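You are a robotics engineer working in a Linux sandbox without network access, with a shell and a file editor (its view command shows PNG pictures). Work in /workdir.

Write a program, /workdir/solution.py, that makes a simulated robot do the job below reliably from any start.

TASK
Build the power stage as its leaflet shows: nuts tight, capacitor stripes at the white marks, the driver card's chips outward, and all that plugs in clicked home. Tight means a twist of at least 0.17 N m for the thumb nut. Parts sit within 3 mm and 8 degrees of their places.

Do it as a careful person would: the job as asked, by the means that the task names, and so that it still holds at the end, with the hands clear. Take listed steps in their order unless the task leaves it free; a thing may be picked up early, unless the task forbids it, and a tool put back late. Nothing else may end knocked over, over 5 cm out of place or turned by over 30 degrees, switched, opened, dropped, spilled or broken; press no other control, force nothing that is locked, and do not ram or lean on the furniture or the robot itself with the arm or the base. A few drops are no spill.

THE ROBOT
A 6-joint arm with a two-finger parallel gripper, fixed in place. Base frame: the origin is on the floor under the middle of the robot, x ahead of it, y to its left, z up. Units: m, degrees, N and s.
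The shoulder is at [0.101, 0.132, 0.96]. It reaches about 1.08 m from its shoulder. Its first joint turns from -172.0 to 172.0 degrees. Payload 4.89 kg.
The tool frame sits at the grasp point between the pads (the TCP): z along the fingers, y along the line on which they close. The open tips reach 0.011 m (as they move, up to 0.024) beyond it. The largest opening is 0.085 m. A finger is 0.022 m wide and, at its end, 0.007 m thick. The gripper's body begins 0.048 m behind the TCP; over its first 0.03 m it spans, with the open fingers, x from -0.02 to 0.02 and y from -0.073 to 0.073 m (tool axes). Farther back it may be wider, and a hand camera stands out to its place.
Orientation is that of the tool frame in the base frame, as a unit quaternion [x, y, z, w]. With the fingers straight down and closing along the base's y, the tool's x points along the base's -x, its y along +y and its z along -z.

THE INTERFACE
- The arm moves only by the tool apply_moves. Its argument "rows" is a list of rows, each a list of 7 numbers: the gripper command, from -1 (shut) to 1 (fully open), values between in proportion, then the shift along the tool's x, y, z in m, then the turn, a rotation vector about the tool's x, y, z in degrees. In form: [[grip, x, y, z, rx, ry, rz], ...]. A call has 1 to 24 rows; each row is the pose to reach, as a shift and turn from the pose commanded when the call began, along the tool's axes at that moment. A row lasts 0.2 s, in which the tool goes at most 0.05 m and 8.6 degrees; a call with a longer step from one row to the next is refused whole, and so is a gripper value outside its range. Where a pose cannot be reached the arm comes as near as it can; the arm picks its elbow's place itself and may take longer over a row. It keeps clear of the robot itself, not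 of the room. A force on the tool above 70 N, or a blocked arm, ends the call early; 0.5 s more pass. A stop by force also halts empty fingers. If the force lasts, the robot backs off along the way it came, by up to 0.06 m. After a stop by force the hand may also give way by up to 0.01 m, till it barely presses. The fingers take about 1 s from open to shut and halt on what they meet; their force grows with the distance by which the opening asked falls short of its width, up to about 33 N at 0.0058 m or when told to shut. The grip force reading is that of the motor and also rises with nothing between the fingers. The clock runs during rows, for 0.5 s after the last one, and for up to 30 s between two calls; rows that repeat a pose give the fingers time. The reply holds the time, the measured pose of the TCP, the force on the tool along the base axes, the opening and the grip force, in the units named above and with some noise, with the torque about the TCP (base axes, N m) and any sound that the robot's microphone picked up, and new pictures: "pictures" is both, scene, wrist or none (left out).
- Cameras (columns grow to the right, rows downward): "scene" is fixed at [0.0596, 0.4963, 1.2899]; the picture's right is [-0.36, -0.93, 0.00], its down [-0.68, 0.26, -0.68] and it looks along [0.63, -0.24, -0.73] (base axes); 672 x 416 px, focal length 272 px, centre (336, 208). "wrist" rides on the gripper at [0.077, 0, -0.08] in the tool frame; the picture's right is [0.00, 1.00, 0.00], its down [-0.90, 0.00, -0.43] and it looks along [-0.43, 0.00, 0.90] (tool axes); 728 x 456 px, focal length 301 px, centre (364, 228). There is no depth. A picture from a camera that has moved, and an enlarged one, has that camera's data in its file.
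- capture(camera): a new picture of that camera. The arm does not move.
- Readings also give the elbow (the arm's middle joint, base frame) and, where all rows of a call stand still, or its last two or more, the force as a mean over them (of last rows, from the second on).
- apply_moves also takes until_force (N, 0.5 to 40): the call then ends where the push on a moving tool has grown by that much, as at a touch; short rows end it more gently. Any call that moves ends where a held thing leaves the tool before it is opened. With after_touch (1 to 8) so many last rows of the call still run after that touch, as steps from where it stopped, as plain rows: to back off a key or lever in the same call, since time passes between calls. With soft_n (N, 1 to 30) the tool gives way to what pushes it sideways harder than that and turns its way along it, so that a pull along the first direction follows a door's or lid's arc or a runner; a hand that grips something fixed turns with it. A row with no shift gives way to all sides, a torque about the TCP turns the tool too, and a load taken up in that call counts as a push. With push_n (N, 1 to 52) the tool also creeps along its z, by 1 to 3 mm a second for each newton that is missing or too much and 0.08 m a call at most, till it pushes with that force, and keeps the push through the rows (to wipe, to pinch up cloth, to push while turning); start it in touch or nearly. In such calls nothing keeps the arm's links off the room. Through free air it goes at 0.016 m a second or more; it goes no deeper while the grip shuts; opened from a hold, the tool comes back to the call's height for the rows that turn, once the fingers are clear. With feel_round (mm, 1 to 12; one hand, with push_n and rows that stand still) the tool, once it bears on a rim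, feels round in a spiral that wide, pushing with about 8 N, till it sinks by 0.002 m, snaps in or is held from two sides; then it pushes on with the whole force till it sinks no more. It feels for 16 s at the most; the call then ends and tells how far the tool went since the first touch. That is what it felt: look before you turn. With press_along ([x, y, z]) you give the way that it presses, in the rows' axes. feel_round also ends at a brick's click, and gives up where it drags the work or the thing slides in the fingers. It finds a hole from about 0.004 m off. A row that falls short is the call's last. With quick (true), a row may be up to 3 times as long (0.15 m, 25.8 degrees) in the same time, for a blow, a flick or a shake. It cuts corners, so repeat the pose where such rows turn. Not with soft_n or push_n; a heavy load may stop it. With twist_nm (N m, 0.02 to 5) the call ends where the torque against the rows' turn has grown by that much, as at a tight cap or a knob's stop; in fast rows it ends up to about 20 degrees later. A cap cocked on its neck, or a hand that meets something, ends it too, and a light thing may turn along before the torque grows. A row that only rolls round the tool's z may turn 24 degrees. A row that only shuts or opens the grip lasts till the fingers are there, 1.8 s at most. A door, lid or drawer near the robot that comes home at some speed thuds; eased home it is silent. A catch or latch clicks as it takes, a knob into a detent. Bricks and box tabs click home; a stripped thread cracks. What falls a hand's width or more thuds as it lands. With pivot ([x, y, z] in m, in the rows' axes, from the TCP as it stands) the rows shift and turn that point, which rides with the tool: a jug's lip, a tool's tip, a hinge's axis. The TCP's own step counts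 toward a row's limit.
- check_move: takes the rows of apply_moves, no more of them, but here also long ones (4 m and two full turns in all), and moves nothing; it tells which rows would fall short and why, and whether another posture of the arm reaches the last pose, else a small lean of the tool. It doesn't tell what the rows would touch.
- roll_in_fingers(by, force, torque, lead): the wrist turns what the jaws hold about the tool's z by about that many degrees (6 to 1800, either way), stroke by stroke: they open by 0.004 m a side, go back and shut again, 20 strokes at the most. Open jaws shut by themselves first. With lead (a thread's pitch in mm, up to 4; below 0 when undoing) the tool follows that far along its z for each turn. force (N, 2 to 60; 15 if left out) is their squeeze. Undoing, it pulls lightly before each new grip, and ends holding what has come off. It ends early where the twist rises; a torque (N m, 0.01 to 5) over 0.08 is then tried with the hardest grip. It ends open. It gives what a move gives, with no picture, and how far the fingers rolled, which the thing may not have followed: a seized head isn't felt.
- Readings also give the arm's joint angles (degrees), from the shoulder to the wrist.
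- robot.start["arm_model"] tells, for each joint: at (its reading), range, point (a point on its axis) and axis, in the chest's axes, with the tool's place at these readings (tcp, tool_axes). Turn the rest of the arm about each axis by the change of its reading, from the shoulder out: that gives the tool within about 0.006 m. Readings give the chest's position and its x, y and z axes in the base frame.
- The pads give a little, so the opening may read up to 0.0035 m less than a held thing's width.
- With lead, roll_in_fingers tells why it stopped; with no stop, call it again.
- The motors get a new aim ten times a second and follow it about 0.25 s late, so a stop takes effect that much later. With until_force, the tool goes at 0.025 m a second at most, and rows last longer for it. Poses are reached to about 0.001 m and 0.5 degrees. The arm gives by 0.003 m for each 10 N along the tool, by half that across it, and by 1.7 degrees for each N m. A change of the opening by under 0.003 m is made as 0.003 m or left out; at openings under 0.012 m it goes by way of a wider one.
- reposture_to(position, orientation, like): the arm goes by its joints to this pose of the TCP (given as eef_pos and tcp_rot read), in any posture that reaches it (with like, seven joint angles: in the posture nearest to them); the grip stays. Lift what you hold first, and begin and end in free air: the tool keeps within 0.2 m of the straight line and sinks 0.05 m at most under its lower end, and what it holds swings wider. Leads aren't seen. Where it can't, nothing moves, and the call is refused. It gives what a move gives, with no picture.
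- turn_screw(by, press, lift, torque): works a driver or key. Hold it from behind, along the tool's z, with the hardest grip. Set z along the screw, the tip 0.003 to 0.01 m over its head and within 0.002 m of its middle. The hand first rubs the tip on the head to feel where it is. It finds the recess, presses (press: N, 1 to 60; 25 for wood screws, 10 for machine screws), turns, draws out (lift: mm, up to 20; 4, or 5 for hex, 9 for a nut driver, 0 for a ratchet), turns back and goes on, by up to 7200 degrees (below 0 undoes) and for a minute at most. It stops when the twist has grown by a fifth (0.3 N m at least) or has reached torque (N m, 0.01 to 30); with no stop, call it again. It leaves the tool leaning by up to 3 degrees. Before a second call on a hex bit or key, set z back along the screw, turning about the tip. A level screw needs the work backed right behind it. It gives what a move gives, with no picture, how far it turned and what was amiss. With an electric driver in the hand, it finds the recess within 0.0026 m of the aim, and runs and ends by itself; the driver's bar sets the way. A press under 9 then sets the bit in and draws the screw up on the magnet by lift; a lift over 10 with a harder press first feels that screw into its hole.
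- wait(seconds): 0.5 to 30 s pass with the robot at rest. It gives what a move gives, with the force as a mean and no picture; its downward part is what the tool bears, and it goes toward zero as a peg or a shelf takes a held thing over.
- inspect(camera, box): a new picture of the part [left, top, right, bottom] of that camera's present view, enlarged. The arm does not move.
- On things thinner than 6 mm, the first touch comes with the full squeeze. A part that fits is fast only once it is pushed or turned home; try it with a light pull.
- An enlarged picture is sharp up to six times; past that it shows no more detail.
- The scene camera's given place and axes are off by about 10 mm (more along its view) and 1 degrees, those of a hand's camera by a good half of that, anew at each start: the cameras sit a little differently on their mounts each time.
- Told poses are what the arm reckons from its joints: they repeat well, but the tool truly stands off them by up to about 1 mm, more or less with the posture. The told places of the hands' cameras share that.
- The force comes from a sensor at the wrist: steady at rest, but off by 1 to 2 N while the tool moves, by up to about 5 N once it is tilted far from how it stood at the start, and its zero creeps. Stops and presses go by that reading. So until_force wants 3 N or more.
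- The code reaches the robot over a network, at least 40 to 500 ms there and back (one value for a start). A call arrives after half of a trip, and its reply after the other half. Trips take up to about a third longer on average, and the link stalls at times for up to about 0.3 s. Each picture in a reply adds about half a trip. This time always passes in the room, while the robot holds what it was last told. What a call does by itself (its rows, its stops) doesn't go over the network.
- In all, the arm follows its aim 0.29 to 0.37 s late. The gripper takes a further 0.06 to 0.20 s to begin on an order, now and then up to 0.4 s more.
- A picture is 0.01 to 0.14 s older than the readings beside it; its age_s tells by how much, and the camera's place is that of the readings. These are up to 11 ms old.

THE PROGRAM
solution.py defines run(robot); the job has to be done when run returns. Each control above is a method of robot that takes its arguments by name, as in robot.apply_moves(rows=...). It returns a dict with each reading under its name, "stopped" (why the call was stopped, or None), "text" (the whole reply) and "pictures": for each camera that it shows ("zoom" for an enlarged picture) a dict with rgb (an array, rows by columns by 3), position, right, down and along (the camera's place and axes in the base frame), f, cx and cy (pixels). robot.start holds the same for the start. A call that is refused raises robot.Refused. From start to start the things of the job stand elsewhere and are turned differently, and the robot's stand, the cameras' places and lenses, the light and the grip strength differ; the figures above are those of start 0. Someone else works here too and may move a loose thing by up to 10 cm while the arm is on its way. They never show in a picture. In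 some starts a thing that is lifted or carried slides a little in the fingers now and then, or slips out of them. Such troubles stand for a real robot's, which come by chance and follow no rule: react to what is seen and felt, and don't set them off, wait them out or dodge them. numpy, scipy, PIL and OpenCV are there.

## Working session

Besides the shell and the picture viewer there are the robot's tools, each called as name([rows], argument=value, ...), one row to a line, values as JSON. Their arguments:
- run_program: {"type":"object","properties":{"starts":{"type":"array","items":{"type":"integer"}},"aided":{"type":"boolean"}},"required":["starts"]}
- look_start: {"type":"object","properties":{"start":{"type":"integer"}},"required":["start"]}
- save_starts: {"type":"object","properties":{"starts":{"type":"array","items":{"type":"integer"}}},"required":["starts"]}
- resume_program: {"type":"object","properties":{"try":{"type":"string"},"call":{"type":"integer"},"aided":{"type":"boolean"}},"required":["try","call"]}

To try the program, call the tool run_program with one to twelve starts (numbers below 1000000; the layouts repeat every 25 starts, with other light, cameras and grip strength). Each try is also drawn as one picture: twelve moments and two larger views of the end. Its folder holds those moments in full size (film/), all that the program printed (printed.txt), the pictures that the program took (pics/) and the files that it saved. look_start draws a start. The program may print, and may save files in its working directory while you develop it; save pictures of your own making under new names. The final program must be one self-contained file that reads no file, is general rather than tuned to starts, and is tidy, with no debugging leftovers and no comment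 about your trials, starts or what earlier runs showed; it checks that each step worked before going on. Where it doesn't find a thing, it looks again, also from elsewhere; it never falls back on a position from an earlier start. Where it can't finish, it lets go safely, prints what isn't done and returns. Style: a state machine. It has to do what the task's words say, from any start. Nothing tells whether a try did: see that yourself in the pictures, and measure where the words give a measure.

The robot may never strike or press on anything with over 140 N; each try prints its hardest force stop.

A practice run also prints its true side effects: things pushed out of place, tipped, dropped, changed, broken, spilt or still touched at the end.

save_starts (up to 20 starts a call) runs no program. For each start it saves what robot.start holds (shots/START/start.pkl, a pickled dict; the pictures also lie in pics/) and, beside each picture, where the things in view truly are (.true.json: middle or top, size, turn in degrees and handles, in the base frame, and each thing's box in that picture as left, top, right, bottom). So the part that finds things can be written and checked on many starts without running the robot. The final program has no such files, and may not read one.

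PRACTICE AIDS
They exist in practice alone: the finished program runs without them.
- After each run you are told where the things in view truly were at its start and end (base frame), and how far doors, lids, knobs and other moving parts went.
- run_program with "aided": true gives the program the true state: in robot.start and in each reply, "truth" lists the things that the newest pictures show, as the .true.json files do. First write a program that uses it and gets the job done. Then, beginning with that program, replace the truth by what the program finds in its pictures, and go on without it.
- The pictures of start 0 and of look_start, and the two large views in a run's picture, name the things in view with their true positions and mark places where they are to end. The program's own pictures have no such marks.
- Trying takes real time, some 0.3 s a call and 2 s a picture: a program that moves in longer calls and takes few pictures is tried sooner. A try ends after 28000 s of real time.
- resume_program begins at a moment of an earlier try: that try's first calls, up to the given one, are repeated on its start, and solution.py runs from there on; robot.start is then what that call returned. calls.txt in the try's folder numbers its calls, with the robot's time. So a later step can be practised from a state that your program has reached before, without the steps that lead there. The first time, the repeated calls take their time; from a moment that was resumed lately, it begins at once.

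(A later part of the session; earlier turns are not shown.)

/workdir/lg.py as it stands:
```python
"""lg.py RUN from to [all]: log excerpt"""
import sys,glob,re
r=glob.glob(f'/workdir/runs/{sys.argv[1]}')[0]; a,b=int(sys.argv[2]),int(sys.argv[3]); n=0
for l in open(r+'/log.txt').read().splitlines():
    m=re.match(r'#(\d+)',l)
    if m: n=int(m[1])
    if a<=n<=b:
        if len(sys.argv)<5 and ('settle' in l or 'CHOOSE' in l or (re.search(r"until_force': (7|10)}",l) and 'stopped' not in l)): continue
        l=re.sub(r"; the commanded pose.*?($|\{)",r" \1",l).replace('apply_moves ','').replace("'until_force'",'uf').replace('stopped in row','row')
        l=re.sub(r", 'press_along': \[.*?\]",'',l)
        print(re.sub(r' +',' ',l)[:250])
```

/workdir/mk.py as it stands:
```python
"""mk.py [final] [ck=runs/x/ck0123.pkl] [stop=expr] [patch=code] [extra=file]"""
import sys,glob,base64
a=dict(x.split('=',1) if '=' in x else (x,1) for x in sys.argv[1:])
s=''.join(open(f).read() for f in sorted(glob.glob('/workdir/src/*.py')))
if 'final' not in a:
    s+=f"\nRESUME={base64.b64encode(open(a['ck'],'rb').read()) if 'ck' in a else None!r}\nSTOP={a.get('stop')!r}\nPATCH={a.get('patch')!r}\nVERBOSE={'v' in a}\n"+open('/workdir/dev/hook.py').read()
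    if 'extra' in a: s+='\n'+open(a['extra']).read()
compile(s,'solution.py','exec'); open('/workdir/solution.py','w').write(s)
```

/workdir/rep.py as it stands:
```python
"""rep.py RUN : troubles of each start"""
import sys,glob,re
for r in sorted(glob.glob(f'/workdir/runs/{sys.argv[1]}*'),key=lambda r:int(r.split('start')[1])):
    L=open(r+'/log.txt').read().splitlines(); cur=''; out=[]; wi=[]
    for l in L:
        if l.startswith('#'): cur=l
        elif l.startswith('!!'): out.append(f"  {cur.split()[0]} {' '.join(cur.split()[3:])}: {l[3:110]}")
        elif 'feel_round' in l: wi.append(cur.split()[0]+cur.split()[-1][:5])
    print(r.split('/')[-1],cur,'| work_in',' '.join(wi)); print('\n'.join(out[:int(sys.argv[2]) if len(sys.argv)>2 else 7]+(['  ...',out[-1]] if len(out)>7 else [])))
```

```bash
cd /workdir && python3 mk.py && nproc && free -g | head -2 && df -h /workdir | tail -1
```

```text
2
               total        used        free      shared  buff/cache   available
Mem:               3           0           3           0           0           3
/dev/vda        252G  3.7G   78G   5% /
```

run_program(starts=[2,3,5,7,8,9,10,11,12,13,14,15])

```text
start 2: the program ran to its end; ended at 2141 s after 649 calls; force stops 0; side effects: none; picture: runs/022_start2/film.png
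truly, at the start (base frame, m): pink insulator plate middle [0.436, 0.691, 0.759], turned -45.0 degrees; white switching module middle [0.344, 0.557, 0.769], turned -58.0 degrees; pink insulator plate middle [0.383, 0.744, 0.759], turned -45.0 degrees; white switching module middle [0.246, 0.626, 0.769], turned 27.0 degrees; small square fan middle [0.253, 0.724, 0.78], turned 180.0 degrees; thumb nut middle [0.343, 0.435, 0.755], turned -110.0 degrees; thumb nut middle [0.408, 0.45, 0.77], turned -45.0 degrees; thumb nut middle [0.443, 0.415, 0.77], turned -45.0 degrees; thumb nut middle [0.557, 0.343, 0.762], turned -80.0 degrees; red bus bar middle [0.634, 0.25, 0.762], turned -48.0 degrees; blue bus bar middle [0.56, 0.27, 0.766], turned -45.0 degrees; striped capacitor middle [0.631, 0.175, 0.768], turned -159.0 degrees; striped capacitor middle [0.773, 0.134, 0.768], turned 123.0 degrees; striped capacitor middle [0.877, 0.079, 0.758], turned -51.0 degrees; main transformer middle [0.727, 0.24, 0.772], turned -50.0 degrees; orange start relay middle [0.73, 0.095, 0.761], turned -132.0 degrees
truly, at the end (base frame, m): pink insulator plate middle [0.525, 0.546, 0.797], turned -45.0 degrees; white switching module middle [0.567, 0.503, 0.817], turned 135.0 degrees; pink insulator plate middle [0.567, 0.503, 0.797], turned 135.0 degrees; white switching module middle [0.525, 0.546, 0.817], turned -45.0 degrees; small square fan middle [0.482, 0.588, 0.786], turned -45.0 degrees; thumb nut middle [0.539, 0.475, 0.823], turned 4.0 degrees; thumb nut middle [0.553, 0.574, 0.823], turned -116.0 degrees; thumb nut middle [0.496, 0.517, 0.823], turned -3.0 degrees; thumb nut middle [0.595, 0.531, 0.823], turned -124.0 degrees; red bus bar middle [0.575, 0.512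, 0.835], turned 135.0 degrees; blue bus bar middle [0.558, 0.495, 0.835], turned 135.0 degrees; striped capacitor middle [0.684, 0.454, 0.793], turned -43.0 degrees; striped capacitor middle [0.616, 0.387, 0.793], turned -44.0 degrees; striped capacitor middle [0.65, 0.421, 0.793], turned -43.0 degrees; main transformer middle [0.732, 0.403, 0.796], turned -45.0 degrees; orange start relay middle [0.693, 0.363, 0.783], turned 135.0 degrees
The power stage is built.

start 3: the program ran to its end; ended at 2016 s after 655 calls; force stops 0; side effects: none; picture: runs/022_start3/film.png
truly, at the start (base frame, m): pink insulator plate middle [0.471, 0.797, 0.759], turned -45.0 degrees; white switching module middle [0.369, 0.687, 0.769], turned -41.0 degrees; pink insulator plate middle [0.418, 0.85, 0.759], turned -45.0 degrees; white switching module middle [0.269, 0.725, 0.769], turned -2.0 degrees; small square fan middle [0.295, 0.841, 0.78], turned -133.0 degrees; thumb nut middle [0.407, 0.6, 0.76], turned -94.0 degrees; thumb nut middle [0.443, 0.557, 0.77], turned -45.0 degrees; thumb nut middle [0.479, 0.521, 0.77], turned -45.0 degrees; thumb nut middle [0.515, 0.446, 0.76], turned -28.0 degrees; red bus bar middle [0.627, 0.408, 0.766], turned -45.0 degrees; blue bus bar middle [0.595, 0.376, 0.766], turned -45.0 degrees; striped capacitor middle [0.687, 0.294, 0.768], turned -16.0 degrees; striped capacitor middle [0.827, 0.212, 0.768], turned 86.0 degrees; striped capacitor middle [0.898, 0.265, 0.768], turned 124.0 degrees; main transformer middle [0.799, 0.409, 0.772], turned 139.0 degrees; orange start relay middle [0.957, 0.27, 0.756], turned 126.0 degrees
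truly, at the end (base frame, m): pink insulator plate middle [0.561, 0.652, 0.797], turned -45.0 degrees; white switching module middle [0.603, 0.61, 0.817], turned -45.0 degrees; pink insulator plate middle [0.602, 0.609, 0.797], turned 135.0 degrees; white switching module middle [0.559, 0.652, 0.817], turned 135.0 degrees; small square fan middle [0.518, 0.694, 0.786], turned -45.0 degrees; thumb nut middle [0.631, 0.638, 0.823], turned -116.0 degrees; thumb nut middle [0.532, 0.624, 0.823], turned 164.0 degrees; thumb nut middle [0.588, 0.68, 0.823], turned 146.0 degrees; thumb nut middle [0.574, 0.581, 0.823], turned 142.0 degrees; red bus bar middle [0.611, 0.618, 0.835], turned -45.0 degrees; blue bus bar middle [0.594, 0.601, 0.835], turned -45.0 degrees; striped capacitor middle [0.685, 0.527, 0.793], turned -41.0 degrees; striped capacitor middle [0.719, 0.561, 0.793], turned -45.0 degrees; striped capacitor middle [0.651, 0.493, 0.793], turned -46.0 degrees; main transformer middle [0.768, 0.509, 0.796], turned -45.0 degrees; orange start relay middle [0.728, 0.47, 0.783], turned -45.0 degrees
The power stage is built.

start 5: the program ran to its end; ended at 1962 s after 614 calls; force stops 0; side effects: none; picture: runs/022_start5/film.png
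truly, at the start (base frame, m): pink insulator plate middle [0.472, 0.655, 0.759], turned -45.0 degrees; white switching module middle [0.362, 0.511, 0.769], turned -91.0 degrees; pink insulator plate middle [0.419, 0.709, 0.759], turned -45.0 degrees; white switching module middle [0.343, 0.626, 0.769], turned -60.0 degrees; small square fan middle [0.243, 0.675, 0.77], turned -47.0 degrees; thumb nut middle [0.408, 0.45, 0.77], turned -45.0 degrees; thumb nut middle [0.476, 0.436, 0.76], turned 120.0 degrees; thumb nut middle [0.505, 0.397, 0.76], turned 134.0 degrees; thumb nut middle [0.544, 0.329, 0.76], turned -112.0 degrees; red bus bar middle [0.627, 0.267, 0.766], turned -45.0 degrees; blue bus bar middle [0.578, 0.22, 0.759], turned 119.0 degrees; striped capacitor middle [0.743, 0.207, 0.767], turned 161.0 degrees; striped capacitor middle [0.803, 0.172, 0.767], turned 127.0 degrees; striped capacitor middle [0.926, 0.162, 0.767], turned 76.0 degrees; main transformer middle [0.841, 0.002, 0.762], turned -144.0 degrees; orange start relay middle [0.844, 0.078, 0.761], turned 140.0 degrees
truly, at the end (base frame, m): pink insulator plate middle [0.56, 0.51, 0.797], turned -45.0 degrees; white switching module middle [0.561, 0.51, 0.817], turned -45.0 degrees; pink insulator plate middle [0.603, 0.467, 0.797], turned -45.0 degrees; white switching module middle [0.603, 0.467, 0.817], turned 135.0 degrees; small square fan middle [0.518, 0.552, 0.786], turned 135.0 degrees; thumb nut middle [0.532, 0.482, 0.823], turned -119.0 degrees; thumb nut middle [0.588, 0.538, 0.823], turned -57.0 degrees; thumb nut middle [0.574, 0.439, 0.823], turned -130.0 degrees; thumb nut middle [0.631, 0.496, 0.823], turned -157.0 degrees; red bus bar middle [0.611, 0.476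, 0.835], turned 135.0 degrees; blue bus bar middle [0.594, 0.459, 0.835], turned 135.0 degrees; striped capacitor middle [0.685, 0.385, 0.793], turned -44.0 degrees; striped capacitor middle [0.719, 0.419, 0.793], turned -46.0 degrees; striped capacitor middle [0.651, 0.351, 0.793], turned -46.0 degrees; main transformer middle [0.768, 0.367, 0.796], turned -45.0 degrees; orange start relay middle [0.728, 0.328, 0.783], turned 135.0 degrees
The power stage is built.

start 7: the program ran to its end; ended at 2158 s after 589 calls; force stops 0; side effects: none; picture: runs/022_start7/film.png
truly, at the start (base frame, m): pink insulator plate middle [0.33, 0.797, 0.759], turned -45.0 degrees; white switching module middle [0.203, 0.665, 0.769], turned -24.0 degrees; pink insulator plate middle [0.277, 0.85, 0.759], turned -45.0 degrees; white switching module middle [0.092, 0.751, 0.769], turned 113.0 degrees; small square fan middle [0.165, 0.842, 0.78], turned -149.0 degrees; thumb nut middle [0.23, 0.569, 0.759], turned -175.0 degrees; thumb nut middle [0.302, 0.556, 0.77], turned -45.0 degrees; thumb nut middle [0.344, 0.534, 0.76], turned -70.0 degrees; thumb nut middle [0.325, 0.481, 0.76], turned 49.0 degrees; red bus bar middle [0.486, 0.408, 0.766], turned -45.0 degrees; blue bus bar middle [0.454, 0.376, 0.766], turned -45.0 degrees; striped capacitor middle [0.569, 0.329, 0.768], turned -156.0 degrees; striped capacitor middle [0.617, 0.294, 0.768], turned 141.0 degrees; striped capacitor middle [0.702, 0.224, 0.768], turned 10.0 degrees; main transformer middle [0.536, 0.222, 0.768], turned 57.0 degrees; orange start relay middle [0.769, 0.474, 0.761], turned -24.0 degrees
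truly, at the end (base frame, m): pink insulator plate middle [0.418, 0.651, 0.797], turned -45.0 degrees; white switching module middle [0.419, 0.651, 0.817], turned -45.0 degrees; pink insulator plate middle [0.461, 0.609, 0.797], turned 135.0 degrees; white switching module middle [0.461, 0.609, 0.817], turned 135.0 degrees; small square fan middle [0.376, 0.693, 0.786], turned -45.0 degrees; thumb nut middle [0.433, 0.581, 0.823], turned -119.0 degrees; thumb nut middle [0.39, 0.623, 0.823], turned -53.0 degrees; thumb nut middle [0.489, 0.637, 0.823], turned -120.0 degrees; thumb nut middle [0.447, 0.68, 0.823], turned -70.0 degrees; red bus bar middle [0.469, 0.617, 0.835], turned -45.0 degrees; blue bus bar middle [0.453, 0.6, 0.835], turned -45.0 degrees; striped capacitor middle [0.51, 0.492, 0.793], turned -45.0 degrees; striped capacitor middle [0.544, 0.527, 0.793], turned -45.0 degrees; striped capacitor middle [0.578, 0.561, 0.793], turned -45.0 degrees; main transformer middle [0.627, 0.509, 0.796], turned 135.0 degrees; orange start relay middle [0.587, 0.469, 0.783], turned 135.0 degrees
The power stage is built.

start 8: the program ran to its end; ended at 2012 s after 633 calls; force stops 0; side effects: none; picture: runs/022_start8/film.png
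truly, at the start (base frame, m): pink insulator plate middle [0.472, 0.797, 0.759], turned -45.0 degrees; white switching module middle [0.369, 0.687, 0.769], turned -41.0 degrees; pink insulator plate middle [0.419, 0.85, 0.759], turned -45.0 degrees; white switching module middle [0.32, 0.737, 0.769], turned -51.0 degrees; small square fan middle [0.298, 0.812, 0.78], turned -99.0 degrees; thumb nut middle [0.374, 0.591, 0.76], turned -106.0 degrees; thumb nut middle [0.456, 0.582, 0.76], turned -169.0 degrees; thumb nut middle [0.479, 0.521, 0.77], turned -45.0 degrees; thumb nut middle [0.527, 0.455, 0.76], turned -124.0 degrees; red bus bar middle [0.627, 0.408, 0.766], turned -45.0 degrees; blue bus bar middle [0.595, 0.376, 0.766], turned -45.0 degrees; striped capacitor middle [0.826, 0.457, 0.768], turned 77.0 degrees; striped capacitor middle [0.88, 0.362, 0.768], turned -12.0 degrees; striped capacitor middle [0.925, 0.319, 0.768], turned 180.0 degrees; main transformer middle [0.839, 0.121, 0.762], turned -18.0 degrees; orange start relay middle [0.898, 0.207, 0.756], turned 63.0 degrees
truly, at the end (base frame, m): pink insulator plate middle [0.56, 0.652, 0.797], turned -45.0 degrees; white switching module middle [0.56, 0.652, 0.817], turned -45.0 degrees; pink insulator plate middle [0.602, 0.609, 0.797], turned 136.0 degrees; white switching module middle [0.603, 0.609, 0.817], turned -45.0 degrees; small square fan middle [0.518, 0.694, 0.786], turned 135.0 degrees; thumb nut middle [0.574, 0.581, 0.823], turned -115.0 degrees; thumb nut middle [0.588, 0.68, 0.823], turned 163.0 degrees; thumb nut middle [0.532, 0.623, 0.823], turned 108.0 degrees; thumb nut middle [0.631, 0.637, 0.823], turned -112.0 degrees; red bus bar middle [0.611, 0.618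, 0.835], turned -45.0 degrees; blue bus bar middle [0.594, 0.601, 0.835], turned -45.0 degrees; striped capacitor middle [0.651, 0.492, 0.793], turned -45.0 degrees; striped capacitor middle [0.685, 0.526, 0.793], turned -45.0 degrees; striped capacitor middle [0.719, 0.56, 0.793], turned -45.0 degrees; main transformer middle [0.768, 0.509, 0.796], turned 135.0 degrees; orange start relay middle [0.729, 0.469, 0.783], turned -45.0 degrees
The power stage is built.

start 9: the program ran to its end; ended at 2144 s after 588 calls; force stops 0; side effects: none; picture: runs/022_start9/film.png
truly, at the start (base frame, m): pink insulator plate middle [0.868, -0.189, 0.759], turned -135.0 degrees; white switching module middle [0.758, -0.086, 0.769], turned -131.0 degrees; pink insulator plate middle [0.921, -0.136, 0.759], turned -135.0 degrees; white switching module middle [0.808, -0.037, 0.769], turned -141.0 degrees; small square fan middle [0.892, -0.03, 0.78], turned -127.0 degrees; thumb nut middle [0.663, -0.099, 0.76], turned 102.0 degrees; thumb nut middle [0.631, -0.128, 0.76], turned 13.0 degrees; thumb nut middle [0.573, -0.176, 0.76], turned -40.0 degrees; thumb nut middle [0.556, -0.231, 0.77], turned -135.0 degrees; red bus bar middle [0.479, -0.344, 0.766], turned -135.0 degrees; blue bus bar middle [0.46, -0.282, 0.757], turned 62.0 degrees; striped capacitor middle [0.363, -0.394, 0.768], turned 3.0 degrees; striped capacitor middle [0.372, -0.467, 0.768], turned -49.0 degrees; striped capacitor middle [0.306, -0.479, 0.768], turned -12.0 degrees; main transformer middle [0.488, -0.53, 0.772], turned 49.0 degrees; orange start relay middle [0.504, -0.714, 0.751], turned 57.0 degrees
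truly, at the end (base frame, m): pink insulator plate middle [0.722, -0.277, 0.797], turned -135.0 degrees; white switching module middle [0.722, -0.278, 0.817], turned 45.0 degrees; pink insulator plate middle [0.68, -0.319, 0.797], turned -135.0 degrees; white switching module middle [0.68, -0.32, 0.817], turned -135.0 degrees; small square fan middle [0.765, -0.235, 0.786], turned -135.0 degrees; thumb nut middle [0.708, -0.348, 0.823], turned -7.0 degrees; thumb nut middle [0.652, -0.291, 0.823], turned -176.0 degrees; thumb nut middle [0.751, -0.305, 0.823], turned 99.0 degrees; thumb nut middle [0.694, -0.249, 0.823], turned -132.0 degrees; red bus bar middle [0.689, -0.328, 0.835], turned 45.0 degrees; blue bus bar middle [0.672, -0.311, 0.835], turned 45.0 degrees; striped capacitor middle [0.597, -0.403, 0.793], turned -136.0 degrees; striped capacitor middle [0.563, -0.368, 0.794], turned -137.0 degrees; striped capacitor middle [0.631, -0.436, 0.793], turned -136.0 degrees; main transformer middle [0.58, -0.485, 0.796], turned 45.0 degrees; orange start relay middle [0.54, -0.446, 0.783], turned -135.0 degrees
The power stage is built.

start 10: the program ran to its end; ended at 1896 s after 587 calls; force stops 0; side effects: none; picture: runs/022_start10/film.png
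truly, at the start (base frame, m): pink insulator plate middle [0.507, 0.762, 0.759], turned -45.0 degrees; white switching module middle [0.404, 0.652, 0.769], turned -41.0 degrees; pink insulator plate middle [0.454, 0.815, 0.759], turned -45.0 degrees; white switching module middle [0.314, 0.683, 0.769], turned 177.0 degrees; small square fan middle [0.348, 0.786, 0.78], turned -37.0 degrees; thumb nut middle [0.418, 0.582, 0.76], turned 10.0 degrees; thumb nut middle [0.479, 0.521, 0.77], turned -45.0 degrees; thumb nut middle [0.514, 0.486, 0.77], turned -45.0 degrees; thumb nut middle [0.553, 0.434, 0.76], turned 54.0 degrees; red bus bar middle [0.662, 0.373, 0.766], turned -45.0 degrees; blue bus bar middle [0.631, 0.341, 0.766], turned -45.0 degrees; striped capacitor middle [0.744, 0.299, 0.767], turned -117.0 degrees; striped capacitor middle [0.789, 0.188, 0.767], turned 163.0 degrees; striped capacitor middle [0.832, 0.139, 0.767], turned 145.0 degrees; main transformer middle [0.801, 0.338, 0.772], turned -30.0 degrees; orange start relay middle [0.959, 0.234, 0.761], turned 71.0 degrees
truly, at the end (base frame, m): pink insulator plate middle [0.595, 0.616, 0.797], turned -45.0 degrees; white switching module middle [0.637, 0.573, 0.817], turned -45.0 degrees; pink insulator plate middle [0.637, 0.575, 0.797], turned -45.0 degrees; white switching module middle [0.594, 0.616, 0.817], turned 135.0 degrees; small square fan middle [0.553, 0.658, 0.786], turned -45.0 degrees; thumb nut middle [0.609, 0.545, 0.823], turned -70.0 degrees; thumb nut middle [0.623, 0.644, 0.823], turned -55.0 degrees; thumb nut middle [0.567, 0.588, 0.823], turned -67.0 degrees; thumb nut middle [0.666, 0.602, 0.823], turned -161.0 degrees; red bus bar middle [0.646, 0.582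, 0.835], turned -45.0 degrees; blue bus bar middle [0.629, 0.565, 0.835], turned -45.0 degrees; striped capacitor middle [0.686, 0.457, 0.793], turned -44.0 degrees; striped capacitor middle [0.754, 0.525, 0.793], turned -43.0 degrees; striped capacitor middle [0.72, 0.491, 0.793], turned -41.0 degrees; main transformer middle [0.803, 0.474, 0.796], turned -45.0 degrees; orange start relay middle [0.763, 0.434, 0.783], turned -45.0 degrees
The power stage is built.

start 11: the program ran to its end; ended at 225 s after 108 calls; force stops 0; side effects: none; picture: runs/022_start11/film.png
truly, at the start (base frame, m): pink insulator plate middle [0.436, 0.832, 0.759], turned -45.0 degrees; white switching module middle [0.334, 0.723, 0.769], turned -41.0 degrees; pink insulator plate middle [0.383, 0.885, 0.759], turned -45.0 degrees; white switching module middle [0.259, 0.85, 0.769], turned 175.0 degrees; small square fan middle [0.199, 0.776, 0.78], turned 107.0 degrees; thumb nut middle [0.363, 0.582, 0.76], turned 75.0 degrees; thumb nut middle [0.408, 0.592, 0.77], turned -45.0 degrees; thumb nut middle [0.443, 0.556, 0.77], turned -45.0 degrees; thumb nut middle [0.469, 0.468, 0.758], turned -93.0 degrees; red bus bar middle [0.592, 0.443, 0.766], turned -45.0 degrees; blue bus bar middle [0.56, 0.412, 0.766], turned -45.0 degrees; striped capacitor middle [0.689, 0.354, 0.767], turned 101.0 degrees; striped capacitor middle [0.823, 0.376, 0.767], turned -179.0 degrees; striped capacitor middle [0.872, 0.316, 0.767], turned -168.0 degrees; main transformer middle [0.838, 0.196, 0.762], turned 57.0 degrees; orange start relay middle [0.865, 0.503, 0.761], turned 172.0 degrees
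truly, at the end (base frame, m): white switching module middle [0.334, 0.723, 0.769], turned -41.0 degrees; pink insulator plate middle [0.383, 0.885, 0.759], turned -45.0 degrees; white switching module middle [0.259, 0.85, 0.769], turned 175.0 degrees; small square fan middle [0.199, 0.776, 0.78], turned 107.0 degrees; thumb nut middle [0.337, 0.589, 0.755], turned 131.0 degrees; thumb nut middle [0.408, 0.592, 0.77], turned -45.0 degrees; thumb nut middle [0.443, 0.556, 0.77], turned -45.0 degrees; red bus bar middle [0.592, 0.443, 0.766], turned -45.0 degrees; blue bus bar middle [0.56, 0.412, 0.766], turned -45.0 degrees; striped capacitor middle [0.688, 0.356, 0.768], turned 101.0 degrees; striped capacitor middle [0.821, 0.376, 0.768], turned -177.0 degrees; striped capacitor middle [0.87, 0.316, 0.768], turned -166.0 degrees; main transformer middle [0.838, 0.196, 0.762], turned 57.0 degrees; orange start relay middle [0.865, 0.503, 0.761], turned 172.0 degrees; green driver card middle [0.862, 0.437, 0.776], turned -45.0 degrees; power chassis middle [0.599, 0.613, 0.793], turned -45.0 degrees
Not done: plate, module, module, nut, nut, nut, nut, red bar, blue bar, capacitor, capacitor, capacitor, relay, transformer, card, fan.

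start 12: the program ran to its end; ended at 2070 s after 630 calls; force stops 0; side effects: none; picture: runs/022_start12/film.png
truly, at the start (base frame, m): pink insulator plate middle [0.401, 0.726, 0.759], turned -45.0 degrees; white switching module middle [0.273, 0.612, 0.769], turned -46.0 degrees; pink insulator plate middle [0.348, 0.779, 0.759], turned -45.0 degrees; white switching module middle [0.191, 0.704, 0.769], turned 35.0 degrees; small square fan middle [0.26, 0.869, 0.752], turned -112.0 degrees; thumb nut middle [0.284, 0.528, 0.76], turned 134.0 degrees; thumb nut middle [0.421, 0.485, 0.76], turned -106.0 degrees; thumb nut middle [0.452, 0.429, 0.76], turned 107.0 degrees; thumb nut middle [0.432, 0.388, 0.76], turned 115.0 degrees; red bus bar middle [0.556, 0.338, 0.766], turned -45.0 degrees; blue bus bar middle [0.525, 0.306, 0.766], turned -45.0 degrees; striped capacitor middle [0.621, 0.241, 0.768], turned -112.0 degrees; striped capacitor middle [0.664, 0.164, 0.768], turned 131.0 degrees; striped capacitor middle [0.807, 0.109, 0.762], turned 174.0 degrees; main transformer middle [0.73, 0.337, 0.772], turned -149.0 degrees; orange start relay middle [0.597, 0.154, 0.754], turned -126.0 degrees
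truly, at the end (base frame, m): pink insulator plate middle [0.49, 0.581, 0.797], turned -45.0 degrees; white switching module middle [0.49, 0.582, 0.817], turned 135.0 degrees; pink insulator plate middle [0.532, 0.539, 0.797], turned -45.0 degrees; white switching module middle [0.532, 0.539, 0.817], turned 135.0 degrees; small square fan middle [0.448, 0.624, 0.786], turned 135.0 degrees; thumb nut middle [0.461, 0.553, 0.823], turned 41.0 degrees; thumb nut middle [0.56, 0.567, 0.823], turned -56.0 degrees; thumb nut middle [0.518, 0.61, 0.823], turned -63.0 degrees; thumb nut middle [0.503, 0.511, 0.823], turned -99.0 degrees; red bus bar middle [0.54, 0.548, 0.835], turned -45.0 degrees; blue bus bar middle [0.523, 0.531, 0.835], turned -45.0 degrees; striped capacitor middle [0.614, 0.456, 0.793], turned -44.0 degrees; striped capacitor middle [0.648, 0.49, 0.793], turned -45.0 degrees; striped capacitor middle [0.58, 0.422, 0.793], turned -45.0 degrees; main transformer middle [0.697, 0.438, 0.796], turned 135.0 degrees; orange start relay middle [0.657, 0.399, 0.783], turned 135.0 degrees
The power stage is built.

start 13: the program ran to its end; ended at 471 s after 149 calls; force stops 0; side effects: none; picture: runs/022_start13/film.png
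truly, at the start (base frame, m): pink insulator plate middle [0.436, 0.832, 0.759], turned -45.0 degrees; white switching module middle [0.332, 0.697, 0.769], turned -68.0 degrees; pink insulator plate middle [0.383, 0.885, 0.759], turned -45.0 degrees; white switching module middle [0.202, 0.807, 0.769], turned 162.0 degrees; small square fan middle [0.247, 0.925, 0.752], turned 173.0 degrees; thumb nut middle [0.329, 0.598, 0.756], turned -158.0 degrees; thumb nut middle [0.405, 0.64, 0.76], turned -118.0 degrees; thumb nut middle [0.443, 0.556, 0.77], turned -45.0 degrees; thumb nut middle [0.506, 0.543, 0.76], turned 129.0 degrees; red bus bar middle [0.592, 0.443, 0.766], turned -45.0 degrees; blue bus bar middle [0.56, 0.412, 0.766], turned -45.0 degrees; striped capacitor middle [0.684, 0.345, 0.768], turned 95.0 degrees; striped capacitor middle [0.769, 0.331, 0.768], turned -135.0 degrees; striped capacitor middle [0.864, 0.374, 0.768], turned 149.0 degrees; main transformer middle [0.783, 0.431, 0.772], turned -158.0 degrees; orange start relay middle [0.855, 0.233, 0.756], turned 176.0 degrees
truly, at the end (base frame, m): white switching module middle [0.332, 0.697, 0.769], turned -68.0 degrees; pink insulator plate middle [0.383, 0.885, 0.759], turned -45.0 degrees; white switching module middle [0.202, 0.807, 0.769], turned 162.0 degrees; small square fan middle [0.247, 0.925, 0.752], turned 173.0 degrees; thumb nut middle [0.506, 0.543, 0.76], turned 129.0 degrees; red bus bar middle [0.592, 0.443, 0.766], turned -45.0 degrees; blue bus bar middle [0.56, 0.412, 0.766], turned -45.0 degrees; striped capacitor middle [0.684, 0.345, 0.768], turned 95.0 degrees; striped capacitor middle [0.769, 0.331, 0.768], turned -135.0 degrees; striped capacitor middle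 [0.864, 0.374, 0.768], turned 149.0 degrees; main transformer middle [0.783, 0.431, 0.772], turned -158.0 degrees; orange start relay middle [0.855, 0.233, 0.756], turned 176.0 degrees; green driver card middle [0.861, 0.437, 0.776], turned -45.0 degrees; power chassis middle [0.599, 0.613, 0.793], turned -45.0 degrees; orange t-shirt middle [0.53, 1.106, 0.784], its own corners (two of the hem, then the upper outer ends) [[0.469, 1.034, 0.743], [0.524, 1.127, 0.742], [0.564, 0.958, 0.752], [0.439, 1.1, 0.741]], the middle of its top edge [0.63, 1.162, 0.744], 12% lying open; long kitting board middle [0.574, 0.588, 0.751], turned -45.0 degrees
Not done: plate, module, module, nut, nut, nut, nut, red bar, blue bar, capacitor, capacitor, capacitor, relay, transformer, card, fan.

start 14: the program ran to its end; ended at 1875 s after 547 calls; force stops 0; side effects: none; picture: runs/022_start14/film.png
truly, at the start (base frame, m): pink insulator plate middle [0.401, 0.655, 0.759], turned -45.0 degrees; white switching module middle [0.298, 0.546, 0.769], turned -41.0 degrees; pink insulator plate middle [0.348, 0.709, 0.759], turned -45.0 degrees; white switching module middle [0.209, 0.619, 0.769], turned -137.0 degrees; small square fan middle [0.326, 0.781, 0.78], turned 27.0 degrees; thumb nut middle [0.27, 0.459, 0.76], turned -92.0 degrees; thumb nut middle [0.354, 0.399, 0.76], turned -131.0 degrees; thumb nut middle [0.432, 0.403, 0.76], turned 18.0 degrees; thumb nut middle [0.444, 0.329, 0.76], turned 5.0 degrees; red bus bar middle [0.556, 0.267, 0.766], turned -45.0 degrees; blue bus bar middle [0.525, 0.235, 0.766], turned -45.0 degrees; striped capacitor middle [0.638, 0.157, 0.775], turned -95.0 degrees; striped capacitor middle [0.705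, 0.11, 0.768], turned 160.0 degrees; striped capacitor middle [0.74, 0.04, 0.768], turned 89.0 degrees; main transformer middle [0.755, 0.26, 0.772], turned 162.0 degrees; orange start relay middle [0.771, 0.089, 0.761], turned 160.0 degrees
truly, at the end (base frame, m): pink insulator plate middle [0.49, 0.51, 0.797], turned -45.0 degrees; white switching module middle [0.49, 0.511, 0.817], turned -46.0 degrees; pink insulator plate middle [0.532, 0.467, 0.797], turned 135.0 degrees; white switching module middle [0.532, 0.469, 0.817], turned -45.0 degrees; small square fan middle [0.448, 0.553, 0.786], turned -45.0 degrees; thumb nut middle [0.461, 0.482, 0.823], turned 129.0 degrees; thumb nut middle [0.56, 0.497, 0.823], turned -57.0 degrees; thumb nut middle [0.504, 0.44, 0.823], turned 19.0 degrees; thumb nut middle [0.518, 0.539, 0.823], turned 53.0 degrees; red bus bar middle [0.541, 0.477, 0.835], turned -45.0 degrees; blue bus bar middle [0.524, 0.46, 0.835], turned 135.0 degrees; striped capacitor middle [0.649, 0.419, 0.793], turned -44.0 degrees; striped capacitor middle [0.615, 0.386, 0.793], turned -46.0 degrees; striped capacitor middle [0.581, 0.352, 0.793], turned -44.0 degrees; main transformer middle [0.698, 0.368, 0.796], turned -45.0 degrees; orange start relay middle [0.658, 0.328, 0.783], turned -45.0 degrees
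The power stage is built.

start 15: the program ran to its end; ended at 2162 s after 672 calls; force stops 0; side effects: none; picture: runs/022_start15/film.png
truly, at the start (base frame, m): pink insulator plate middle [0.507, 0.691, 0.759], turned -45.0 degrees; white switching module middle [0.382, 0.52, 0.769], turned 20.0 degrees; pink insulator plate middle [0.454, 0.744, 0.759], turned -45.0 degrees; white switching module middle [0.355, 0.631, 0.769], turned -51.0 degrees; small square fan middle [0.348, 0.716, 0.78], turned -37.0 degrees; thumb nut middle [0.444, 0.559, 0.76], turned 174.0 degrees; thumb nut middle [0.479, 0.451, 0.77], turned -45.0 degrees; thumb nut middle [0.514, 0.415, 0.77], turned -45.0 degrees; thumb nut middle [0.553, 0.395, 0.76], turned 61.0 degrees; red bus bar middle [0.662, 0.302, 0.766], turned -45.0 degrees; blue bus bar middle [0.631, 0.27, 0.766], turned -45.0 degrees; striped capacitor middle [0.682, 0.135, 0.758], turned -125.0 degrees; striped capacitor middle [0.835, 0.208, 0.768], turned 138.0 degrees; striped capacitor middle [0.919, 0.236, 0.768], turned -40.0 degrees; main transformer middle [0.773, 0.057, 0.766], turned -47.0 degrees; orange start relay middle [1.01, 0.272, 0.761], turned -35.0 degrees
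truly, at the end (base frame, m): pink insulator plate middle [0.595, 0.546, 0.797], turned -45.0 degrees; white switching module middle [0.595, 0.546, 0.817], turned 135.0 degrees; pink insulator plate middle [0.637, 0.503, 0.797], turned -45.0 degrees; white switching module middle [0.637, 0.503, 0.817], turned 135.0 degrees; small square fan middle [0.552, 0.589, 0.786], turned -45.0 degrees; thumb nut middle [0.666, 0.532, 0.823], turned -170.0 degrees; thumb nut middle [0.567, 0.517, 0.823], turned -158.0 degrees; thumb nut middle [0.623, 0.574, 0.823], turned 162.0 degrees; thumb nut middle [0.609, 0.475, 0.823], turned -47.0 degrees; red bus bar middle [0.646, 0.512, 0.835], turned 135.0 degrees; blue bus bar middle [0.629, 0.495, 0.835], turned 135.0 degrees; striped capacitor middle [0.72, 0.421, 0.794], turned -43.0 degrees; striped capacitor middle [0.686, 0.387, 0.793], turned -45.0 degrees; striped capacitor middle [0.754, 0.455, 0.793], turned -44.0 degrees; main transformer middle [0.803, 0.403, 0.796], turned 135.0 degrees; orange start relay middle [0.763, 0.364, 0.783], turned 136.0 degrees
The power stage is built.
```

```bash
cd /workdir; python3 rep.py 022 12
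```

```text
022_start2 #648 t2136 FINISH fan | work_in #244nut #487relay #500relay #513relay #546relay
  #487 relay: INSERT: the relay does not go in
  #500 relay: INSERT: the relay does not go in
  #513 relay: INSERT: the relay does not go in
  #648 fan: The power stage is built.
022_start3 #654 t2012 FINISH fan | work_in #539relay
  #114 nut: GRASP: the part slipped in the fingers
  #237 nut: ALIGN: the nut does not show in the fingers as it should
  #243 nut: ALIGN: the nut does not show in the fingers as it should
  #249 nut: ALIGN: the nut does not show in the fingers as it should
  #514 relay: SET_DOWN: the part slipped in the fingers
  #654 fan: The power stage is built.
022_start5 #613 t1958 FINISH fan | work_in #487relay
  #281 blue bar: SET_DOWN: the part slipped in the fingers
  #499 transformer: The transformer does not show where it should.
  #501 transformer: The transformer is not where it was.
  #549 card: GRASP: the part slipped in the fingers
  #613 fan: The power stage is built.
022_start7 #588 t2152 FINISH fan | work_in #238nut #483relay #552card
  #91 module: The module does not show where it should.
  #93 module: The module is not where it was.
  #356 capacitor: SET_DOWN: the capacitor did not meet the board where it should
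  #588 fan: The power stage is built.
022_start8 #632 t2008 FINISH fan | work_in #196nut #502relay #515relay #528relay
  #502 relay: INSERT: the relay does not go in
  #515 relay: INSERT: the relay does not go in
  #632 fan: The power stage is built.
022_start9 #587 t2138 FINISH fan | work_in #487relay #530trans
  #587 fan: The power stage is built.
022_start10 #586 t1892 FINISH fan | work_in #377capac #482relay
  #94 module: The module does not show where it should.
  #96 module: The module is not where it was.
  #586 fan: The power stage is built.
022_start11 #107 t221 RECOVER plate | work_in 
  #43 plate: LOCATE: no way to take the plate
  #49 plate: LOCATE: no way to take the plate
  #55 plate: LOCATE: no way to take the plate
  #61 plate: LOCATE: no way to take the plate
  #67 plate: LOCATE: no way to take the plate
  #73 plate: LOCATE: no way to take the plate
  #79 plate: LOCATE: no way to take the plate
  #85 plate: LOCATE: no way to take the plate
  #91 plate: LOCATE: no way to take the plate
  #97 plate: LOCATE: no way to take the plate
  #103 plate: LOCATE: no way to take the plate
  #107 plate: Not done: plate, module, module, nut, nut, nut, nut, red bar, blue bar, capacitor, capacitor, capacitor, re
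  ...
  #107 plate: Not done: plate, module, module, nut, nut, nut, nut, red bar, blue bar, capacitor, capacitor, capacitor, re
022_start12 #629 t2066 FINISH fan | work_in #191nut #516relay #582card
  #309 capacitor: The capacitor does not show where it should.
  #311 capacitor: The capacitor is not where it was.
  #326 capacitor: ALIGN: the part slipped in the fingers
  #629 fan: The power stage is built.
022_start13 #148 t466 RECOVER plate | work_in 
  #0 : FIND_BENCH: the arm was stopped: it fell short
  #84 plate: LOCATE: no way to take the plate
  #90 plate: LOCATE: no way to take the plate
  #96 plate: LOCATE: no way to take the plate
  #102 plate: LOCATE: no way to take the plate
  #108 plate: LOCATE: no way to take the plate
  #114 plate: LOCATE: no way to take the plate
  #120 plate: LOCATE: no way to take the plate
  #126 plate: LOCATE: no way to take the plate
  #132 plate: LOCATE: no way to take the plate
  #138 plate: LOCATE: no way to take the plate
  #144 plate: LOCATE: no way to take the plate
  ...
  #148 plate: Not done: plate, module, module, nut, nut, nut, nut, red bar, blue bar, capacitor, capacitor, capacitor, re
022_start14 #546 t1871 FINISH fan | work_in #224nut #426relay
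  #546 fan: The power stage is built.
022_start15 #671 t2158 FINISH fan | work_in #512relay #525relay #538relay #571relay
  #362 capacitor: SET_DOWN: the capacitor did not meet the board where it should
  #512 relay: INSERT: the relay does not go in
  #525 relay: INSERT: the relay does not go in
  #538 relay: INSERT: the relay does not go in
  #671 fan: The power stage is built.
```

```bash
cd /workdir && for s in 2 3 5 7 8 9 10 12 14 15; do echo "== $s"; python3 lg.py 022_start$s 0 2000 all | awk '/^#/{p=($0~/(ALIGN|INSERT|PRESS|CHECK) relay/)} p' | grep -vE "^#|settle x1|offset|uf: 28" | sed -e 's/row 2: it sank and bears again, or is held from two sides/SANK/' -e "s/'the tool went since the first touch': //" -e 's/F was asked//' -e "s/{'push_n': 9, 'feel_round': 3}/WI/" | head -11 | cut -c1-150; done
```

```text
== 2
 sight #482 moved [0.7 0.96 0.03] r[-0.04 -0.06 0.08] e0.86
 sight #484 moved [-0.05 -0.1 -0.01] r[ 0.04 -0.01 0.01] e0.91
 settle x3 err [ 0.35 0.26 -0.03] 0.36
 #488 {uf: 6} p[143.63 -8.92 62.87] F[ 0.36 -1.63 0.3 ] w27.9 row 4:  
 #489 WI p[143.64 -10.05 60.77] F[0.78 0.07 1.6 ] w27.9 SANK {[-0.0007, -0.0007, -0.0003]}
 #491 {uf: 6} p[143.56 -9.56 60.47] F[0.92 0.21 1.7 ] w27.9 row 5:  
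!! INSERT: the relay does not go in
 height 6.3
 sight #495 moved [-0.08 -0.17 -0.02] r[-0.01 0.06 -0. ] e0.85
 sight #497 moved [-0.12 0.44 -0.01] r[ 0.06 -0.01 -0. ] e0.87
 settle x3 err [ 0.97 -0.52 0.52] 0.33
== 3
 sight #534 moved [0.39 0.21 4.1 ] r[-0.04 0.07 0.06] e0.87
 sight #536 moved [0.32 0.15 0. ] r[0.02 0.02 0.01] e0.87
 sight #538 moved [-0.52 -0.18 -0.04] r[-0.02 0.03 0.01] e0.88
 #540 {uf: 6} p[143.26 -10.67 64.96] F[-0.42 0.99 1.2 ] w28.0 row 7:  
 #541 WI p[143.61 -11.45 64.96] F[-0.99 1.42 2.1 ] w28.0 SANK {[-0.0003, -0.0008, 0.0001]}
 #543 {uf: 6} p[143.33 -10.46 63.76] F[ 0.29 2.26 -0.8 ] w28.0 row 5:  
 height 4.6
 let go at [143.54 -10.19 18.34] r[ 0.24 0.02 179.87]
 seen relay #547 ok d[0.29 0.12 0.18] r0.2 e0.96 c1.82 a1.06
== 5
 sight #482 moved [-1.1 -0.76 -0.06] r[ 0.03 0.13 -0.01] e0.91
 sight #484 moved [-0.54 -0.3 -0.03] r[-0.1 0.12 0.05] e0.93
 settle x3 err [-0.07 -0.26 0.12] 0.46
 #488 {uf: 6} p[142.35 -11.08 60.73] F[ 1.7 -0.99 0. ] w28.1 row 7:  
 #489 WI p[142.49 -12.21 58.23] F[ 1.2 -1.2 -0.6] w28.1 SANK {[-0.0007, -0.001, -0.0022]}
 #491 {uf: 6} p[142.56 -11.15 58.63] F[ 1.77 -0.78 -0.6 ] w28.1 row 4:  
 height 4.1
 let go at [143.87 -9.66 18.31] r[ 0.13 -0.21 -179.8 ]
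 seen relay #495 ok d[0.46 0.06 0.17] r0.1 e0.95 c2.64 a1.05
== 7
 sight #479 moved [0.41 0.5 0.01] r[ 0.08 -0.03 -0.07] e0.76
 sight #481 moved [-0.24 -0.29 -0.01] r[-0.01 -0. -0.03] e0.84
 settle x2 err [ 0.27 0.1 -0.04] 0.26
 #484 {uf: 6} p[142.53 -8.93 60.4 ] F[0. 1.13 1.7 ] w28.2 row 8:  
 #485 WI p[142.17 -9.71 58.2 ] F[-0.35 0.21 1.8 ] w28.2 SANK {[-0.0008, 0.0, -0.0024]}
 #487 {uf: 6} p[142.74 -8.72 58.7 ] F[0.35 0.49 1.1 ] w28.2 row 4:  
 height 4.2
 let go at [142.55 -9.19 18.1 ] r[ 0.17 0.19 179.96]
 seen relay #491 ok d[0.08 0.71 0.3 ] r0.1 e0.91 c2.41 a1.05
== 8
 sight #497 moved [ 0.28 -0.02 0. ] r[ 0. -0.01 -0.01] e0.79
 sight #499 moved [-0.01 0.25 -0. ] r[ 0.05 0.02 -0.02] e0.97
 settle x3 err [0.12 0.26 0.11] 0.24
 #503 {uf: 6} p[143.88 -9.41 60.98] F[0.57 0.71 1.5 ] w27.9 row 7:  
 #504 WI p[143.59 -9.98 60.58] F[0.49 1.34 1.4 ] w27.9 SANK {[-0.0005, -0.0006, -0.0001]}
 #506 {uf: 6} p[143.66 -9.2 60.68] F[0.78 0.92 0.8 ] w27.9 row 5:  
!! INSERT: the relay does not go in
 height 6.0
 sight #510 moved [ 0.19 -0.44 0. ] r[-0.02 0. 0.01] e0.82
 sight #512 moved [-0.18 0.05 -0.01] r[ 0.01 0.04 -0.01] e0.89
 settle x3 err [-0.08 0.09 0.44] 0.28
== 9
 sight #482 moved [ 1.01 -0.47 0.04] r[-0.01 -0.03 0.04] e0.78
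 sight #484 moved [-0.08 0.05 -0.01] r[-0.09 0.05 0.04] e0.89
 settle x3 err [-0.54 0.06 0.09] 0.38
 #488 {uf: 6} p[142.79 -8.55 60.83] F[ 0.35 -0.07 1.4 ] w28.1 row 7:  
 #489 WI p[143.15 -8.62 59.03] F[-0.71 0.42 1.1 ] w28.1 SANK {[-0.0004, -0.0005, -0.0016]}
 #491 {uf: 6} p[142.58 -8.62 59.33] F[0.49 0.07 0.1 ] w28.1 row 3:  
 height 4.8
 let go at [143.31 -9.43 18.45] r[ -0.13 -0.31 179.81]
 seen relay #495 ok d[0.11 0.58 0.27] r0.2 e0.92 c2.79 a1.05
== 10
 sight #477 moved [ 0.72 -0.09 0.02] r[ 0.02 -0.1 -0.01] e0.79
 sight #479 moved [ 0.08 -0.12 0. ] r[-0.06 -0.04 0.01] e0.78
 settle x3 err [-0.36 -0.49 0.22] 0.12
 #483 {uf: 6} p[142.8 -9.4 61.17] F[ 1.13 -0.15 0.8 ] w27.9 row 7:  
 #484 WI p[142.8 -8.98 59.17] F[-0.5 -1.62 0.7 ] w27.9 SANK {[0.0005, 0.0001, -0.0012]}
 #486 {uf: 6} p[142.65 -9.4 58.97] F[-0.21 0.07 0.1 ] w27.9 row 5:  
 height 4.4
 let go at [143.04 -10.21 18.04] r[ 0.08 0.08 179.95]
 seen relay #490 ok d[-0.13 -0.45 -0.45] r0.2 e0.87 c2.82 a1.04
== 12
 sight #511 moved [1.14 0.23 0.05] r[ 0.01 -0.08 -0.06] e0.71
 sight #513 moved [-0.11 -0.53 -0.03] r[-0.09 0.03 0.03] e0.85
 settle x3 err [ 0.18 0.12 -0.53] 0.53
 #517 {uf: 6} p[143.4 -8.65 61.29] F[-0.71 0. 0.1 ] w28.1 row 7:  
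 #518 WI p[143.82 -9.08 59.79] F[-1.27 0.57 0.2 ] w28.1 SANK {[0.0, -0.0008, -0.0014]}
 #520 {uf: 6} p[142.97 -9.08 59.79] F[-0.71 -0.14 -0.6 ] w28.1 row 4:  
 height 5.0
 let go at [143.63 -10.29 18.61] r[ -0.3 -0.05 179.97]
 seen relay #524 ok d[0.36 0.01 0.15] r0.2 e0.89 c2.46 a1.06
== 14
 sight #421 moved [ 0.95 -0.13 0.05] r[-0.02 -0.07 0.03] e0.83
 sight #423 moved [-0.24 -0.07 -0.02] r[-0.02 0.02 0.02] e0.80
 settle x3 err [ 0.07 0.13 -0.48] 0.25
 #427 {uf: 6} p[142.89 -7.15 60.8 ] F[-0.85 -0.14 0.8 ] w27.9 row 7:  
 #428 WI p[142.18 -7.01 60.7 ] F[0.21 0.21 1. ] w27.9 SANK {[0.0, 0.0008, -0.0002]}
 #430 {uf: 6} p[142.75 -7.15 60.5 ] F[-0.07 -0.5 0.6 ] w27.9 row 5:  
 height 5.6
 let go at [142.58 -8.16 18.14] r[ -0.23 0.26 -179.85]
 seen relay #434 ok d[-0.24 0.92 0.61] r0.2 e0.95 c2.84 a1.07
== 15
 sight #507 moved [ 1.35 -0.66 0.08] r[ 0.01 -0.22 0.01] e0.87
 sight #509 moved [-0.59 -0.07 -0.01] r[ 0.03 -0.04 -0.05] e0.82
 settle x3 err [0.67 0.55 0.08] 0.37
 #513 {uf: 6} p[142.81 -10.75 64.79] F[ 0.28 -0.99 -2. ] w28.1 row 3:  
 #514 WI p[142.73 -11.95 61.19] F[ 0.21 1.48 -0.1 ] w28.1 SANK {[-0.0008, -0.0009, -0.0027]}
 #516 {uf: 6} p[142.59 -11.24 61.49] F[ 0.78 1.91 -0.1 ] w28.1 row 4:  
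!! INSERT: the relay does not go in
 height 6.6
 sight #520 moved [0.63 0.04 0.05] r[-0. -0.1 0. ] e0.86
 sight #522 moved [-0.42 -0.42 -0.01] r[-0.01 -0.03 -0. ] e0.82
 settle x3 err [-0.03 0.4 0.08] 0.62
```

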